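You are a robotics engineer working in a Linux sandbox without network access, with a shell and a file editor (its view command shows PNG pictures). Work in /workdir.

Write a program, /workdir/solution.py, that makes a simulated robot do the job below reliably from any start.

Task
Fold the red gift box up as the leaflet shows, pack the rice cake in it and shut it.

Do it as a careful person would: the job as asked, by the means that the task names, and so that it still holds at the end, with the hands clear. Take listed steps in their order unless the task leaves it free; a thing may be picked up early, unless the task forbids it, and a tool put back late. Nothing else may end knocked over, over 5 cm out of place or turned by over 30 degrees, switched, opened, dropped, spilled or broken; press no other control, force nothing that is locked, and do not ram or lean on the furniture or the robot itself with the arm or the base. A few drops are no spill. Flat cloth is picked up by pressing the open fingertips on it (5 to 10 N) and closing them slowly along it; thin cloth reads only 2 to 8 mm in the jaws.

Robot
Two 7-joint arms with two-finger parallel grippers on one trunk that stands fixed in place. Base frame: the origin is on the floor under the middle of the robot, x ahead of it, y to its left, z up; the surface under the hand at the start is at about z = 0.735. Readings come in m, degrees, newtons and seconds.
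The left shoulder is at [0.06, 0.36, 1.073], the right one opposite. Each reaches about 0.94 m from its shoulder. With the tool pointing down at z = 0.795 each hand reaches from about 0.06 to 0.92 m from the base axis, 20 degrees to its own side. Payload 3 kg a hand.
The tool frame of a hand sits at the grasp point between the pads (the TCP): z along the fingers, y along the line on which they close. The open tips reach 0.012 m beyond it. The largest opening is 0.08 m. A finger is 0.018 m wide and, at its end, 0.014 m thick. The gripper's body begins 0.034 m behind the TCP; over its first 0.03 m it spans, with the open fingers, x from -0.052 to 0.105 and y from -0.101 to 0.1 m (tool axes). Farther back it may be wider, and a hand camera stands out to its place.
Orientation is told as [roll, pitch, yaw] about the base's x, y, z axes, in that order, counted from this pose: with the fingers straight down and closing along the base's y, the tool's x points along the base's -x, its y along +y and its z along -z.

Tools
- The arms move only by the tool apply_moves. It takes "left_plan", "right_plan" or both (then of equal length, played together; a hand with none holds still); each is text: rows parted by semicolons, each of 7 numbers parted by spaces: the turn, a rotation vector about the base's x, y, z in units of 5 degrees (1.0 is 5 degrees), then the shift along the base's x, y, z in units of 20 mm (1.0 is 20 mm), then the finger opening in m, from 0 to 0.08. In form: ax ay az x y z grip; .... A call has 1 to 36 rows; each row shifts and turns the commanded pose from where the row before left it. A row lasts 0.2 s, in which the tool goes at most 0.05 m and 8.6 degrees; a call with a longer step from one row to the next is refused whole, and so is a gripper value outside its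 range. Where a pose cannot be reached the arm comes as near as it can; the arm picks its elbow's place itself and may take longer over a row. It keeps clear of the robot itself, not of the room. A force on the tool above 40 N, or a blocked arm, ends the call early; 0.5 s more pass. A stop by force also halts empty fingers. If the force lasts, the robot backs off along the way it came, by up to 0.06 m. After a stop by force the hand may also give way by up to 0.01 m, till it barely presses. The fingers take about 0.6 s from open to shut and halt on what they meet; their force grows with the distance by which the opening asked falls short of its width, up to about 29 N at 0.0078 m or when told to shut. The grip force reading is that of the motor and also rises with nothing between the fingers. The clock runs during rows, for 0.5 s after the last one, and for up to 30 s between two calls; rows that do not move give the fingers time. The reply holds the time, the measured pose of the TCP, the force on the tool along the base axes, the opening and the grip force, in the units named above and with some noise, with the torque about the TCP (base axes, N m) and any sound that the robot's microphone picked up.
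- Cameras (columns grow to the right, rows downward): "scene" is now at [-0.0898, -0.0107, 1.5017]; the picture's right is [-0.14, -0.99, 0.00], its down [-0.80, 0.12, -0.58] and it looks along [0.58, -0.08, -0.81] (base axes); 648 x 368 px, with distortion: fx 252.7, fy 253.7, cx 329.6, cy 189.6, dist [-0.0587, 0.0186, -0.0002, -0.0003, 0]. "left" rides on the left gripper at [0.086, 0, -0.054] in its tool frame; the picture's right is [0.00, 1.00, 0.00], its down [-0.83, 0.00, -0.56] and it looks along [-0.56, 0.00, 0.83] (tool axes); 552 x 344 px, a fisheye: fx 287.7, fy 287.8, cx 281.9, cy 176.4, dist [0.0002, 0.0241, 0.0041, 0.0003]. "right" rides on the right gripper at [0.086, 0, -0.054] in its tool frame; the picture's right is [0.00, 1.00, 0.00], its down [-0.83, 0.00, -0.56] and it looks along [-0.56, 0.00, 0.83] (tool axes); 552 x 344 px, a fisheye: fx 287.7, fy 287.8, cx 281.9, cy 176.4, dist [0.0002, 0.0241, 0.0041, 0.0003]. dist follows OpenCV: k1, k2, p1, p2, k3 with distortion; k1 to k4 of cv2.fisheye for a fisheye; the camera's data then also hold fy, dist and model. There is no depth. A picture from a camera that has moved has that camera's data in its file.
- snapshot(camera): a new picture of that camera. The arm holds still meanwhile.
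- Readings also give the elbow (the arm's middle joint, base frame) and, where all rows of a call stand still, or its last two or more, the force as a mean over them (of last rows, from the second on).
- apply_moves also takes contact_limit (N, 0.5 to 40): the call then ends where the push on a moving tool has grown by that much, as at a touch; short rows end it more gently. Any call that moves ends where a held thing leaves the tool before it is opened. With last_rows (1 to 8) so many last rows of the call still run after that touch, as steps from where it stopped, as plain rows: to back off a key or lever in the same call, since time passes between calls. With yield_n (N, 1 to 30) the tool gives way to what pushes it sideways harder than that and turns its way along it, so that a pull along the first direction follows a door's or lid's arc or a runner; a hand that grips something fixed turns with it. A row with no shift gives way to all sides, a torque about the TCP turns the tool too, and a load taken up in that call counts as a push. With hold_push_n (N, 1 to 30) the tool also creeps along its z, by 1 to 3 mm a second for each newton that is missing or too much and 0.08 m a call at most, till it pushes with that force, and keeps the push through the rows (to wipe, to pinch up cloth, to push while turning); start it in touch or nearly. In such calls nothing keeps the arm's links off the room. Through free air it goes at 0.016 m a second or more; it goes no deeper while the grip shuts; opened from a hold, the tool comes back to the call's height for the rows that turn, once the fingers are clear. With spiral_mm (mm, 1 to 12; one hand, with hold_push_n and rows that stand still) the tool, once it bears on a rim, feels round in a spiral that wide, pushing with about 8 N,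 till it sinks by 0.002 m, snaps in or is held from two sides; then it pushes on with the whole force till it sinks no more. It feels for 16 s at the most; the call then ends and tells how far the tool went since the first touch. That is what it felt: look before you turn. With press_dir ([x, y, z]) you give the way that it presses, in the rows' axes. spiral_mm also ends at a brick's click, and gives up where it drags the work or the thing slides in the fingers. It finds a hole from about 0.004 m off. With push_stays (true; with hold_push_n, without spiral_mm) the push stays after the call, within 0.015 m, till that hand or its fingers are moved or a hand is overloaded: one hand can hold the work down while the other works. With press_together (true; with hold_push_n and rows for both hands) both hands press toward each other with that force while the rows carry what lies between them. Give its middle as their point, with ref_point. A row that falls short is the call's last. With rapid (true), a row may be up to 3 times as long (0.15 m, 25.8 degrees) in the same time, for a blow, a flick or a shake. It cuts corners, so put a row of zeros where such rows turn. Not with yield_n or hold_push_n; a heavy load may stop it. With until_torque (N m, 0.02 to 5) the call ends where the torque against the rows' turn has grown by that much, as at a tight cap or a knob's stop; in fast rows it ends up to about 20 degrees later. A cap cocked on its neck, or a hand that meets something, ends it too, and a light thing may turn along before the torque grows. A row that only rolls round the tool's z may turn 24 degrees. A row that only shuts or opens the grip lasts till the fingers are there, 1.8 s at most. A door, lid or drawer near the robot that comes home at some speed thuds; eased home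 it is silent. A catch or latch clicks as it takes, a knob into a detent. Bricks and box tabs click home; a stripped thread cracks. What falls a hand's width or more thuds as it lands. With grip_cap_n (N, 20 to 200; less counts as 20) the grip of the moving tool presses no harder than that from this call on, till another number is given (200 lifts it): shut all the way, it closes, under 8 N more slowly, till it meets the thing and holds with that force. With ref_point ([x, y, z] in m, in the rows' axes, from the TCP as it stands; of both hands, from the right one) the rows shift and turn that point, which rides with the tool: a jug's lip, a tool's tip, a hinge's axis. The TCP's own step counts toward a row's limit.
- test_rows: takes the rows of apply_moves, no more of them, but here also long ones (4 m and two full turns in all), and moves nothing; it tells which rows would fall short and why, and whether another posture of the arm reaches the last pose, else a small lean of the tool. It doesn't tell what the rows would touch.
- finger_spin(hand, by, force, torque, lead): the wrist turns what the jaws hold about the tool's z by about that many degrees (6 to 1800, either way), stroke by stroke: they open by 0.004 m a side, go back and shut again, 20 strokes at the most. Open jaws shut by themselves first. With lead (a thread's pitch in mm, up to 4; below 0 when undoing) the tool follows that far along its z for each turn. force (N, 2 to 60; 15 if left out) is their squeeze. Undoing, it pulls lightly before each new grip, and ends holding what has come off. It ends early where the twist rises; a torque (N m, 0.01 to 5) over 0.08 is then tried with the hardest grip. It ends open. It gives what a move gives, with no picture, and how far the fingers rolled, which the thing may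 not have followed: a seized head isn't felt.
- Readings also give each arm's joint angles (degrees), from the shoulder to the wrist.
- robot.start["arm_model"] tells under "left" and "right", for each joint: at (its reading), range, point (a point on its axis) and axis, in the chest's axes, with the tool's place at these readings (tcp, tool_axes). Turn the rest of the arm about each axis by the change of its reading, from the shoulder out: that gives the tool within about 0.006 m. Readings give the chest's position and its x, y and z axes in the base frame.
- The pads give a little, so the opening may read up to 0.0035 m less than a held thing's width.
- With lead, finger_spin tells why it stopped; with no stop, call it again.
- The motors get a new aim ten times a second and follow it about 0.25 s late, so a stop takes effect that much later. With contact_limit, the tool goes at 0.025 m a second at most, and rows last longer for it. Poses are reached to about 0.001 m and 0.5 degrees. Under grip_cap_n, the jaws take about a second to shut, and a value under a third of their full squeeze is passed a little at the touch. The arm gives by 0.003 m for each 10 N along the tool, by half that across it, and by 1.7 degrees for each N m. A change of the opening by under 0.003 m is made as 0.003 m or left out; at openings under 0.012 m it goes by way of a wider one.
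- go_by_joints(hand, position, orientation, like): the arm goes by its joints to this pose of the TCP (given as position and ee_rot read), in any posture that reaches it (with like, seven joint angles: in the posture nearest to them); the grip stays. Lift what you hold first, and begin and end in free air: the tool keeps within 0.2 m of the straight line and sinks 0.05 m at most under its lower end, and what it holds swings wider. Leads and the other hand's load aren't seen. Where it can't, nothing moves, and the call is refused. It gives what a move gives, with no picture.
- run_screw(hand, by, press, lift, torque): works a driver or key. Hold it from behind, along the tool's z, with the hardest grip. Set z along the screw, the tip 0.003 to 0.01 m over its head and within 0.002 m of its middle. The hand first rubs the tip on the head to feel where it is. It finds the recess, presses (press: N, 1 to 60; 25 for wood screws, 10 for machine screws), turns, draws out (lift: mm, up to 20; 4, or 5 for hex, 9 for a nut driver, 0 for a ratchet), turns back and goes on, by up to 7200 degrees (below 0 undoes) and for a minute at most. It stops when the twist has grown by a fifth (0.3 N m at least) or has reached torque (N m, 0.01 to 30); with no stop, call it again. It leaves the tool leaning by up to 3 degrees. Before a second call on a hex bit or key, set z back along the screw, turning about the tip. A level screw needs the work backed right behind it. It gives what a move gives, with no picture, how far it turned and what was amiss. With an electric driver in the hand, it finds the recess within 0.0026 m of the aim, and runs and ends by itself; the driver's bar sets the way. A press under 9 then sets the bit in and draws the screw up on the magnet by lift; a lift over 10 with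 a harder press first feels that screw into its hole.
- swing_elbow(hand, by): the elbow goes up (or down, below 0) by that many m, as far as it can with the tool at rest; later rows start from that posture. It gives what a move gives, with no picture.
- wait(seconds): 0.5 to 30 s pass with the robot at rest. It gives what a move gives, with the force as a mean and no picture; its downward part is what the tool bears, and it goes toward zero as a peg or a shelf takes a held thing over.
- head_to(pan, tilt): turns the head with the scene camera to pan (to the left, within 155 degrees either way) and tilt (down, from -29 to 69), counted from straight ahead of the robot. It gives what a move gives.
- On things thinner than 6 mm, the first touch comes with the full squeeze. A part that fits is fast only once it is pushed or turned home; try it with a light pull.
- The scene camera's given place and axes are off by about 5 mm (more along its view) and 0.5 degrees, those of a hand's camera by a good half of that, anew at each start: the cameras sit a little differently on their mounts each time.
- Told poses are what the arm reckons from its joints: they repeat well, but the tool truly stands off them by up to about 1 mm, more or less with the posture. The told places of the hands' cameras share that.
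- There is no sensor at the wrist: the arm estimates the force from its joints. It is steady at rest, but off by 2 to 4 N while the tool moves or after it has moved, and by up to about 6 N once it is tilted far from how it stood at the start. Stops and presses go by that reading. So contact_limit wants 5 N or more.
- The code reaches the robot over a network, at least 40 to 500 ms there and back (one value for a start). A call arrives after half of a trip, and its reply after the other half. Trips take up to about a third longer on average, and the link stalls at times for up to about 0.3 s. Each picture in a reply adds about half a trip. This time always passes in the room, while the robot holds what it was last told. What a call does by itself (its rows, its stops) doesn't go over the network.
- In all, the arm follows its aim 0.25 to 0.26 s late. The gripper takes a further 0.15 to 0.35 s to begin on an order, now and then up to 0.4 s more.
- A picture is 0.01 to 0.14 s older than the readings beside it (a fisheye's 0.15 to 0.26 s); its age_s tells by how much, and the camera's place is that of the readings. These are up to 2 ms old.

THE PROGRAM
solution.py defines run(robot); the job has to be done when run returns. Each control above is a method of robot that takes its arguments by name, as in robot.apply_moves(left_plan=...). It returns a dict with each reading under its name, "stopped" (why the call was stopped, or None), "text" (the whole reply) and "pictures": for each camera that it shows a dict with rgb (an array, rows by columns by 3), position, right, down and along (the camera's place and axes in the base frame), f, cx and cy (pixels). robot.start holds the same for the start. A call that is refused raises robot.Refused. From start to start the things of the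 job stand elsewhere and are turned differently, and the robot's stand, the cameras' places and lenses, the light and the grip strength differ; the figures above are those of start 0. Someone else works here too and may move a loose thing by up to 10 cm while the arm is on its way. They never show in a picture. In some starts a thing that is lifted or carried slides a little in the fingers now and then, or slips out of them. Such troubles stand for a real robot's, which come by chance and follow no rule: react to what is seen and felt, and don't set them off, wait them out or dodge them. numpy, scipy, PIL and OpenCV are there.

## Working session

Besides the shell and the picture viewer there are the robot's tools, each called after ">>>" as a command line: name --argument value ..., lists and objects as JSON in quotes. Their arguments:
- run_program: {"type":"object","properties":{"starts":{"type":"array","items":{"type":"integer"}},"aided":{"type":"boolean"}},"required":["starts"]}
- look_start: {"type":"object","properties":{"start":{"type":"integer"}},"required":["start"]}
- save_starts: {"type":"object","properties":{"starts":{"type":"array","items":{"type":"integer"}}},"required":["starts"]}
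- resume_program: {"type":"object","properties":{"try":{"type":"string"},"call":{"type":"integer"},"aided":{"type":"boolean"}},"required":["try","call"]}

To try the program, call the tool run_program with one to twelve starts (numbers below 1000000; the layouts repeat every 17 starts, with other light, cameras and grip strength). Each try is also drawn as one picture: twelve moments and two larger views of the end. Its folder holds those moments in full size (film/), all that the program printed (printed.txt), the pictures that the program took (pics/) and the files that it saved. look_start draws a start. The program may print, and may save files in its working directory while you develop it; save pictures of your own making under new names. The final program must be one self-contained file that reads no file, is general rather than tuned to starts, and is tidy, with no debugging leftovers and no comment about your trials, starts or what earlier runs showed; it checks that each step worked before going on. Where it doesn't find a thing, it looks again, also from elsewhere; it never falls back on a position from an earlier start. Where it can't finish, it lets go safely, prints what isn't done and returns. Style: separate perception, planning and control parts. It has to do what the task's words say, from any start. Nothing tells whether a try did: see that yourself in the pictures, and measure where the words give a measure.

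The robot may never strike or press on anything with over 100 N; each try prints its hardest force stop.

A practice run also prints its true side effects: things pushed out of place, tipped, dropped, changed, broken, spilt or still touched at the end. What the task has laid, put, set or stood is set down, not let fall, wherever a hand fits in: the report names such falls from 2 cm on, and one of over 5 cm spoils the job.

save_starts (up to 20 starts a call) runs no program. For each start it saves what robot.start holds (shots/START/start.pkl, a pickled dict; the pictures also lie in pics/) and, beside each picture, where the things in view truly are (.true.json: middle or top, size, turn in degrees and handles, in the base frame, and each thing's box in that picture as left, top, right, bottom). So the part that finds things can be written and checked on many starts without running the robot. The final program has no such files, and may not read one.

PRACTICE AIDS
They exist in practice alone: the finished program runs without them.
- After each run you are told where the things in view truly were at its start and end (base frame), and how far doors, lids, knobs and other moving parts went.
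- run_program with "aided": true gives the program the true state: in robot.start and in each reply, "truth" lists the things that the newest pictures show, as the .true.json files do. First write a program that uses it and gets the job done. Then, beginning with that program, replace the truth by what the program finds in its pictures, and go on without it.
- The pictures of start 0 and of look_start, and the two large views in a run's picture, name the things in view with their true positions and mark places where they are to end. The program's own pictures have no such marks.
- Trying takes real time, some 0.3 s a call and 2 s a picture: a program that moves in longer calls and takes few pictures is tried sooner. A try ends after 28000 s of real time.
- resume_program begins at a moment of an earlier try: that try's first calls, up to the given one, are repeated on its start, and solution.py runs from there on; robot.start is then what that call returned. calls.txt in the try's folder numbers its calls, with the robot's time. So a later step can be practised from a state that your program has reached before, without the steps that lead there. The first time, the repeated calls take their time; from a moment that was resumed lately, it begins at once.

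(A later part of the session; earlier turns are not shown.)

```bash
cd /workdir && cat src/c_plan.py
```

```text
# ---------------------------------------------------------------------------------------------
# Planning
# ---------------------------------------------------------------------------------------------

CARD = 2.8
HALF_WIDTH, HALF_LENGTH, WALL = 46.5, 98.3, 59.0
FRONT, BACK = (-HALF_WIDTH, CARD / 2), (HALF_WIDTH, CARD / 2)  # (u, z) of the two long creases


def attitude(yaw=0.0, back=0.0, side=0.0):
    """Tool axes. At yaw 0 the jaws close along v with the camera in front; the wrist leans to +u by back, to +v by side."""
    return turn("y", back) @ turn("x", -side) @ turn("z", yaw) @ FINGERS_DOWN


def put(spot, point, axes, gap):
    """The pose that brings a spot of the tool to a point."""
    return Pose(np.asarray(point, float) - axes @ np.asarray(spot, float), axes, gap)


def pad(finger, point, axes, gap):
    """The end of the pad of the finger on the tool's +y (1) or -y (-1) side is at the point."""
    return put((0, finger * gap / 2, TIP), point, axes, gap)


def tips(point, axes, gap):
    """The fingertips stand on the point, with their lowest corner at its height."""
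    corners = np.array([(x, y, z) for x, z in ((-9, 8.5), (-5.5, TIP), (5.5, TIP), (9, 8.5))
                        for y in (-gap / 2 - 13, gap / 2 + 13)])
    pose = put((0, 0, TIP), point, axes, gap)
    return shifted(pose, z=point[2] - (corners @ axes[2] + pose.point[2]).min())


def shifted(pose, u=0.0, v=0.0, z=0.0):
    return pose._replace(point=pose.point + (u, v, z))


def drawn_back(pose, distance):
    return pose._replace(point=pose.point - distance * pose.axes[:, 2])


def at_height(pose, z):
    return shifted(pose, z=z - pose.point[2])


def about(crease, radius, elevation, v):
    """A point at that radius from a long crease; elevation counts from +u."""
    c, s = cos_sin(elevation)
    return np.array([crease[0] + radius * c, v, crease[1] + radius * s])


def mirror(pose):
    flip = np.diag([1.0, -1.0, 1.0])
    return Pose(flip @ pose.point, flip @ pose.axes @ flip, pose.gap)


def both(step, way, rows=1):
    """The right hand goes the way, and the left one its mirror image."""
    return beat(step, rows, right=way, left=[mirror(pose) for pose in way])


def survey(view):
    """Both hands look down on the blank: first from the front, then from the sides."""
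    pose = (tips((20, -150, 240), attitude(back=15), 76), tips((50, -175, 200), attitude(90), 76))[view]
    return [both(FAST, [pose])._replace(free=True)]


def slide_forward(distance):
    """Both hands push the far edges of the lid wings."""
    def pushers(u, z):
        return dict(left=tips((u, 110, z), attitude(-90, back=-12), 4), right=tips((u, -110, z), attitude(90, back=-12), 4))
    touch = 197
    return [fly(**pushers(touch + 6, 60)), beat(BRISK, **pushers(touch + 6, 8)), beat(SLOW, **pushers(touch + 6, -0.6)),
            beat(7, **pushers(touch - distance, -0.6)), beat(BRISK, **pushers(touch - distance + 4, 20))]


def swung(pose, pivot, axis, angle):
    """The pose after a turn about a line through the pivot."""
    swing = turn(axis, angle)
    return Pose(swing @ (pose.point - pivot) + pivot, swing @ pose.axes, pose.gap)


def wall_grip(angle, v, gap=0, reach=40):
    """Jaws astride the front wall, which stands at that angle from flat."""
    return Pose(about(FRONT, reach, 180 - angle, v), attitude(-90, back=angle - 90), gap)


def front_scoop(u, z, back=-26, side=0):
    return pad(-1, (u, 18, z), attitude(-90, back, side), 24)


def floor_holder(u, z):
    return tips((u, -95, z), attitude(back=30), 76)


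def scoop_arc(crease, radius, end):
    start = [front_scoop(-104, -3), front_scoop(-100, 0, -28), front_scoop(-97, 5, -32)]
    arc = [front_scoop(*about(crease, radius, 180 - a, 0)[::2], -32, np.interp(a, (25, 90), (0, 18))) for a in steps(600 / radius, end)]
    return start, arc


def ease_back_crease(now):
    """With the back wall held down, lifting the front edge off the board's step leaves the lid standing clear of the board."""
    start, arc = scoop_arc(BACK, 142, 52)
    down = [shifted(pose, u=-3) for pose in arc[::-1]] + [front_scoop(-110, -3)]
    return [fly(left=[at_height(now["left"], 70), front_scoop(-112, 40)],
                right=[at_height(now["right"], 60), tips((120, -130, 50), attitude(45, back=15), 76), floor_holder(70, 30)]),
            beat(BRISK, left=front_scoop(-112, 6), right=floor_holder(70, 6)),
            beat(SLOW, left=front_scoop(-112, -3), right=floor_holder(70, -2)),
            beat(SLOW, left=start), beat(BRISK, left=arc), beat(BRISK, left=down),
            beat(BRISK, right=[floor_holder(70, 22), floor_holder(12, 22), floor_holder(12, 6)]), beat(SLOW, right=floor_holder(12, -4.5))]


def fold_front_wall():
    start, arc = scoop_arc(FRONT, 50, 132)
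    return [beat(SLOW, left=start), beat(FOLD, left=arc), beat(rows=2),
            beat(BRISK, left=arc[::-1][:7] + [front_scoop(-90, 66, -32, 10)])]


def hold_side_flap():
    def holder(z):
        return tips((-4, 166, z), attitude(-90, side=24), 46)
    return [fly(left=[shifted(holder(90), u=-60, v=-30), holder(40)]), beat(BRISK, left=holder(6)), beat(SLOW, left=holder(-2))]


def fold_back_wall():
    def pusher(radius, elevation):
        return put((9, 0, TIP), about(BACK, radius, elevation, 20), attitude(back=18), 76)
    arc = [pusher(196, 9)] + [pusher(182, a) for a in steps(20, 140)]
    return [fly(right=[floor_holder(12, 30), shifted(pusher(208, 22), u=-90, v=-60, z=40), shifted(pusher(208, 22), z=25)]),
            beat(BRISK, right=pusher(208, 9)),
            beat(FOLD, right=arc[:2]), beat(30, right=arc[2:]), beat(rows=2),
            beat(right=arc[::-1][:6] + [pusher(228, 72)])]


def take_front_wall(now, angle, v):
    grip = wall_grip(angle, v, 30, reach=32)
    return [fly(left=[at_height(now["left"], 100), drawn_back(grip, 70)], right=tips((60, -220, 200), attitude(), 76)),
            beat(BRISK, left=grip), beat(left=grip._replace(gap=0))]


def ear_point(end, wall, fold, along, up):
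    """A point of the right ear of the front (-1) or back (1) wall: along from its hinge, up from the wall's foot."""
    (cw, sw), (cf, sf) = cos_sin(wall), cos_sin(fold)
    return np.array([end * (HALF_WIDTH + up * cw - along * sf * sw), -95 - along * cf, CARD / 2 + up * sw + along * sf * cw])


def fold_ear(end, wall):
    """The pad of the outer finger meets the free edge of the front (-1) or back (1) ear aslant and sweeps it round."""
    slant = 45 if end > 0 else 35
    axes = attitude(end * slant, back=-10 if end > 0 else 0, side=-6)

    def pusher(fold):
        along, up = np.interp(fold, (45, 90), (40, 32)), np.interp(fold, (45, 90), (30, 24))
        return pad(-1, ear_point(end, wall, fold, along, up) - (0, 0, 9), axes, 40)
    c, s = cos_sin(slant)
    start = shifted(pusher(0), u=end * 12 * s, v=-12 * c)
    arc = [pusher(fold) for fold in steps(0, 130 if end > 0 else 122, 15)]
    return [fly(right=at_height(start, 95)), beat(BRISK, right=start), beat(FOLD, right=arc), beat(),
            beat(BRISK, right=arc[::-1][:5] + [shifted(arc[3], u=end * 4, v=-4)]), beat(right=at_height(arc[3], 95))]


def carry(now, u, v, yaw):
    return [beat(BRISK, left=shifted(swung(now["left"], np.zeros(3), "z", yaw), u, v))]


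def beside(radius, elevation, inward=0.0, z=CARD / 2):
    """A point at that radius from a line along the right side; elevation counts from outward."""
    c, s = cos_sin(elevation)
    return np.array([0, -HALF_LENGTH + inward - radius * c, z + radius * s])


def raise_side(now, pivot, tilt):
    """The left hand tips the box about a line at v = pivot, so that the right one gets a pad under the side flap and folds it up."""
    def scoop(point):
        return pad(-1, point, attitude(side=-27), 44)
    tipped = swung(now["left"], np.array([0, pivot, 0]), "x", -tilt)
    arc = [scoop(beside(np.interp(a, (20, 90), (112, 100)), a)) for a in steps(16, 106)]
    return [fly(right=[at_height(now["right"], 100), scoop((0, -240, 70))]), beat(BRISK, left=tipped, right=scoop((0, -238, 12))),
            beat(FOLD, right=scoop((0, -217, 14))), beat(FOLD, left=now["left"], right=arc[0]), beat(BRISK, right=arc), beat(),
            beat(BRISK, right=arc[::-1][:5] + [scoop(beside(135, 45))])]


def let_go_front(now):
    opened = now["left"]._replace(gap=30)
    return [beat(left=opened), beat(left=[drawn_back(opened, 50), tips((-20, 230, 170), attitude(-45), 40)])]


def lid_grip(wall, lid, gap, low=False):
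    """The left jaws astride the left edge of the lid; they reach past the wing at its upper end."""
    along, v, lean = (62, 85, 45) if low else (70, 80, 50)
    return Pose(on_lid(wall, lid, along, 0, v), attitude(90, back=90 - lid, side=lean), gap)


def take_lid(now, wall, lid, low=False):
    grip = lid_grip(wall, lid, 46, low)
    return [fly(left=[at_height(now["left"], 190), drawn_back(grip, 70)]), beat(BRISK, left=grip), beat(left=grip._replace(gap=0))]


def set_gap(now, hand, gap):
    return [beat(**{hand: now[hand]._replace(gap=gap)})]


def retake_lid(wall, lid):
    return [beat(FOLD, left=lid_grip(wall, lid, 30)), beat(left=lid_grip(wall, lid, 0))]


def swing_lid(now, angle):
    return [beat(FOLD, left=[swung(now["left"], about(BACK, 0, 0, 0), "y", -a) for a in steps(0, angle)[1:]])]


def let_go_lid(now):
    opened = now["left"]._replace(gap=40)
    return [beat(left=opened), beat(left=drawn_back(opened, 70))]


def palm(u, v, z, lean=10, back=-23):
    """The inner edge of the right palm, where it meets the back of the rear finger, is at the point."""
    return put((-20, -25, -34), (u, v, z), attitude(90, back=back, side=-lean), 0)


def bar_side(now):
    """The palm lays the side flap over while the fingers right the front wall; the wall top then locks both ears.

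    The hand leans toward the robot until it is down, or the wall's edge would jam on the finger's sloping back.
    """
    rise = [palm(-88, v, z, 14, 0) for v, z in ((-230, 58), (-204, 58), (-184, 76), (-160, 88), (-125, 88))]
    return [fly(right=[at_height(now["right"], 130), at_height(rise[0], 80)]), beat(BRISK, right=rise), beat(BRISK, right=palm(-98, -100, 86)),
            beat(FOLD, right=palm(-98, -77, 86)), beat(FOLD, right=palm(-44, -75, 89)), beat(FOLD, right=palm(-42, -72, 69, 5)),
            beat(SLOW, right=[palm(-37, -70, 65, 2, -10), palm(-35, -68, 62, 0, 0), palm(-35, -64, 55, 0, 0)]), beat()]


def lift_bar(now):
    return [beat(FOLD, right=shifted(now["right"], u=-12, z=3)), beat(BRISK, right=[palm(-64, -90, 100, 8, 0), palm(-75, -170, 130, 8, 0)])]


ROLL_U = -15


def side_jaws(inward, z, side, gap):
    return put((0, 0, TIP), beside(0, 0, inward, z) + (ROLL_U, 0, 0), attitude(side=side), gap)


def roll_side(pinned):
    """The back of the inner finger rolls the flap over the ears, until the jaws stand astride the double wall.

    A flap that the ears pin down is first lifted with the jaws shut, so that the outer finger clears the board.
    """
    def pusher(point, lean=15, gap=64):
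        return put((0, gap / 2 + 13, TIP), point + (ROLL_U, 0, 0), attitude(side=-lean), gap)
    if pinned:
        rise = [pusher(beside(np.interp(a, (20, 55), (116, 104)), a), np.interp(a, (30, 70), (30, 15)), 0) for a in steps(7, 70, 9)]
        lift = [beat(FOLD, right=rise[:3]), beat(BRISK, right=rise[3:]), beat(right=pusher(beside(104, 74)), rows=3)]
    else:
        rise = [pusher(beside(104, a)) for a in steps(30, 74)]
        lift = [beat(BRISK, right=rise)]
    over = [pusher(beside(np.interp(a, (90, 180), (44, 50)), a, 3.4, 62)) for a in steps(100, 180, 20)]
    return [fly(right=[at_height(shifted(rise[0], v=-34), 150), shifted(rise[0], v=-24)]), *lift, beat(BRISK, right=pusher(beside(104, 88))),
            beat(FOLD, right=over), beat(right=side_jaws(15, 47, -13, 48), rows=3),
            beat(FOLD, right=[side_jaws(17, 38, -10, 48), side_jaws(14, 22, 0, 48)])]


DOUBLE_WALL = 9.3


def seat_side():
    return [beat(FOLD, right=side_jaws(5, 22, 0, 24), rows=3)]


def squeeze_side(gap, z=22):
    """The jaws swing the inner wall up against the ears, which brings its tab over the slot."""
    return [beat(SLOW, right=side_jaws(4, z, 0, 15)), beat(right=side_jaws(4, z, 0, gap)), beat(rows=2)]


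def press_side(gap, z):
    """The palm comes down on the wall top."""
    return [beat(2, right=side_jaws(4, z, 0, gap)), beat(rows=2)]


def leave_side(now):
    opened = now["right"]._replace(gap=24)
    return [beat(right=opened), beat(BRISK, right=drawn_back(opened, 50)), beat(right=[shifted(drawn_back(opened, 80), v=-60), PARKED])]


LID, TUCK = 89.8, 52.0


def on_lid(wall, lid, along, depth, v):
    """A point along the lid from its hinge and at a depth in front of its inner face; lid counts from +u."""
    c, s = cos_sin(lid)
    return about(BACK, WALL, wall, v) + (along * c - depth * s, 0, along * s + depth * c)


PARKED = tips((0, -240, 170), attitude(70, side=-25), 40)


def park(now):
    return [beat(right=[at_height(now["right"], max(now["right"].point[2], 150)), PARKED])]


def push_lid_back(now, wall):
    def pusher(lid, depth=0):
        return put((-9, 0, TIP), on_lid(wall, lid, 116, depth, -50), attitude(), 0)
    arc = [pusher(lid) for lid in steps(wall, -12)]
    start = pusher(wall, 24)
    return [fly(right=[at_height(now["right"], 230), at_height(start, 230)]), beat(BRISK, right=start), beat(BRISK, right=arc), beat(),
            beat(BRISK, right=[pusher(lid) for lid in steps(0, 60)] + [pusher(60, 30)]), beat(right=[shifted(pusher(60, 30), v=-130), PARKED])]


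def set_lid(now, wall, lid, stages):
    """The left hand, which holds the lid, takes the back wall and the lid through the stages, each a pair of angles."""
    def moved(to_wall, to_lid):
        pose = swung(now["left"], on_lid(wall, lid, 0, 0, 0), "y", lid - to_lid)
        return shifted(pose, *(on_lid(to_wall, lid, 0, 0, 0) - on_lid(wall, lid, 0, 0, 0)))
    stages = np.array([(wall, lid), *stages])
    return [beat(FOLD, left=[moved(*angles) for angles in np.linspace(a, b, 6)[1:]]) for a, b in zip(stages, stages[1:])]


CAKE_GRIP_HEIGHT, CAKE_TILT = 6, 14


def take_cake(gap):
    """In a frame at the middle of the cake, with v along it."""
    def jaws(z, gap):
        return Pose(np.array([0, 0, z], float), attitude(-90), gap)
    return [fly(left=jaws(110, 72)), beat(BRISK, left=jaws(CAKE_GRIP_HEIGHT, 72)), beat(left=jaws(CAKE_GRIP_HEIGHT, gap)), beat(rows=3),
            beat(FOLD, left=jaws(30, gap)), beat(BRISK, left=jaws(120, gap))]


def lay_cake(gap):
    """The hand leans toward the robot to clear the lid, and goes down as far as the fingers fit between the walls."""
    low = Pose(np.array([7, 0, 45.0]), attitude(-90, back=-CAKE_TILT), gap)
    return [beat(30, left=shifted(low, u=-10, z=85)), beat(BRISK, left=shifted(low, z=40)), beat(FOLD, left=low), beat(left=low._replace(gap=48)),
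            beat(BRISK, left=shifted(low._replace(gap=48), u=-10, z=70))]


def fold_wing(now, wall, lid):
    """The rear finger, reaching in from the side, sweeps the right wing round."""
    def pusher(depth, v):
        return put((-7, -30, TIP), on_lid(wall, lid, 54, depth, v), attitude(90, back=90 - lid, side=-52), 60)
    start = pusher(-25, -124)
    arc = [pusher(*spot) for spot in ((-3, -124), (18, -118), (32, -105), (38, -88), (35, -72), (30, -58))]
    clear = drawn_back(now["right"], 60)
    return [fly(right=[clear, tips((clear.point[0], -170, 170), attitude(45, side=-25), 60), drawn_back(start, 50)]), beat(BRISK, right=start), beat(FOLD, right=arc), beat(),
            beat(BRISK, right=[arc[4], arc[3], pusher(36, -125)]), beat(right=drawn_back(pusher(36, -125), 50))]


def on_tuck(wall, lid, fold, radius, v):
    """A point on the outside of the tuck flap."""
    c, s = cos_sin(fold)
    return on_lid(wall, lid, LID + radius * c + CARD / 2 * s, radius * s - CARD / 2 * c, v)


def fold_tuck(wall, lid):
    """The front finger sweeps the tuck flap over; the other one stays behind the lid."""
    def pusher(fold):
        behind = np.interp(lid + fold, (150, 190), (13, 0))
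        return put((0, -38 - behind, TIP), on_tuck(wall, lid, fold, 38, 30), attitude(-90), 76)
    arc = [pusher(fold) for fold in steps(0, 130, 15)]
    start = shifted(arc[0], u=14)
    return [fly(left=[shifted(start, v=150, z=50), shifted(start, z=50)]), beat(BRISK, left=start), beat(FOLD, left=arc), beat(),
            beat(BRISK, left=[pusher(100), pusher(70), shifted(pusher(70), z=25)])]


def take_side_wall(now):
    grip = Pose(np.array([-31, 95, 51.0]), attitude(back=-26), 28)
    return [fly(left=[shifted(now["left"], u=-40, v=110), drawn_back(grip, 110), drawn_back(grip, 50)]), beat(BRISK, left=grip), beat(left=grip._replace(gap=0))]


def wing_jaws(wall, lid, outward=0.0):
    """The right hand is astride the lid's right edge: the outer fingertip presses the wing in, the inner one lies on the lid."""
    axes = turn("y", 0.45 * (90 - lid)) @ turn("z", -45) @ attitude(back=45)
    return pad(-1, on_lid(wall, lid, 58, 22, -84 - outward), axes, 35)


def take_wings(wall, lid):
    near = wing_jaws(wall, lid, 22)
    return [both(FAST, [drawn_back(near, 50)])._replace(free=True), both(BRISK, [near]), both(SLOW, [wing_jaws(wall, lid)])]


def wings_in(wall, start, end):
    return [both(SLOW + 2, [wing_jaws(wall, lid) for lid in steps(start, end, 8)[1:]])]


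def crease_lid(wall):
    """The outer fingers pass outside the walls while the inner ones push the lid on, so that it stays down far enough to keep the wings in."""
    def jaws(lid, outward):
        pose = wing_jaws(wall, 147, outward)
        return shifted(pose, *(on_lid(wall, lid, 62, 0, 0) - on_lid(wall, 147, 62, 0, 0)))
    return [both(SLOW + 2, [jaws(147, 20), jaws(158, 26), jaws(166, 26)]), both(FOLD, [jaws(lid, 26) for lid in (150, 135, 120)]),
            both(FAST, [drawn_back(jaws(115, 30), 50)])]


def hold_wall_top():
    def holder(z):
        return put((5.5, 0, TIP), (-8, 102.5, z), attitude(-90, side=22), 40)
    return [fly(left=shifted(holder(100), v=25)), beat(BRISK, left=holder(68)), beat(3, left=holder(54.5))]


RIDGE_GAP, RIDGE_LEAN = 31, 28


def ridge_jaws(wall, lid, fold, lean, gap, radius=38):
    """The right hand is astride the ridge between lid and tuck flap, with its front pad's end on the flap."""
    return pad(1, on_tuck(wall, lid, fold, radius, 5), attitude(90, back=-lean, side=-15), gap)


def take_ridge(wall, lid):
    """The front finger comes down on the tuck flap and folds it under the lid."""
    start = ridge_jaws(wall, lid, 64, RIDGE_LEAN, 56)
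    arc = [ridge_jaws(wall, *angles, RIDGE_LEAN, 56) for angles in ((lid + 4, 80), (138, 95), (141, 110), (144, 122))]
    return [fly(right=drawn_back(start, 50)), beat(BRISK, right=drawn_back(start, 8)), beat(SLOW, right=[start, *arc])]


def lower_lid(wall):
    return [beat(SLOW, 2, right=ridge_jaws(wall, 146, 123, RIDGE_LEAN, 44)), beat(SLOW, 2, right=ridge_jaws(wall, 148, 124, RIDGE_LEAN, RIDGE_GAP)),
            beat(SLOW, right=ridge_jaws(wall, 153, 124, RIDGE_LEAN, RIDGE_GAP))]


def tuck_in(wall):
    """The front finger stays over the front wall and guides the flap in, while the hand rocks back and its rear finger pushes the lid down."""
    def jaws(lid, fold, lean):
        radius = (RIDGE_GAP * cos_sin(180 - lid + lean)[1] - CARD / 2) / cos_sin(fold)[1]
        return ridge_jaws(wall, lid, fold, lean, RIDGE_GAP, radius)
    return [beat(SLOW, right=[jaws(*stage) for stage in ((158, 116, 24), (163, 106, 15), (168, 99, 6), (174, 94, -4))])]


def press_lid(now, z):
    """Without leaving the lid, the fingertips slide to its front edge and press it home."""
    def presser(u, z):
        return tips((u, 5, z), attitude(90, side=-15), RIDGE_GAP)
    return [beat(2, right=presser(-22, 64)), beat(2, right=presser(-22, z)), beat(rows=2), beat(SLOW, right=presser(-22, 68)), beat(BRISK, right=presser(-22, 110))]
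```

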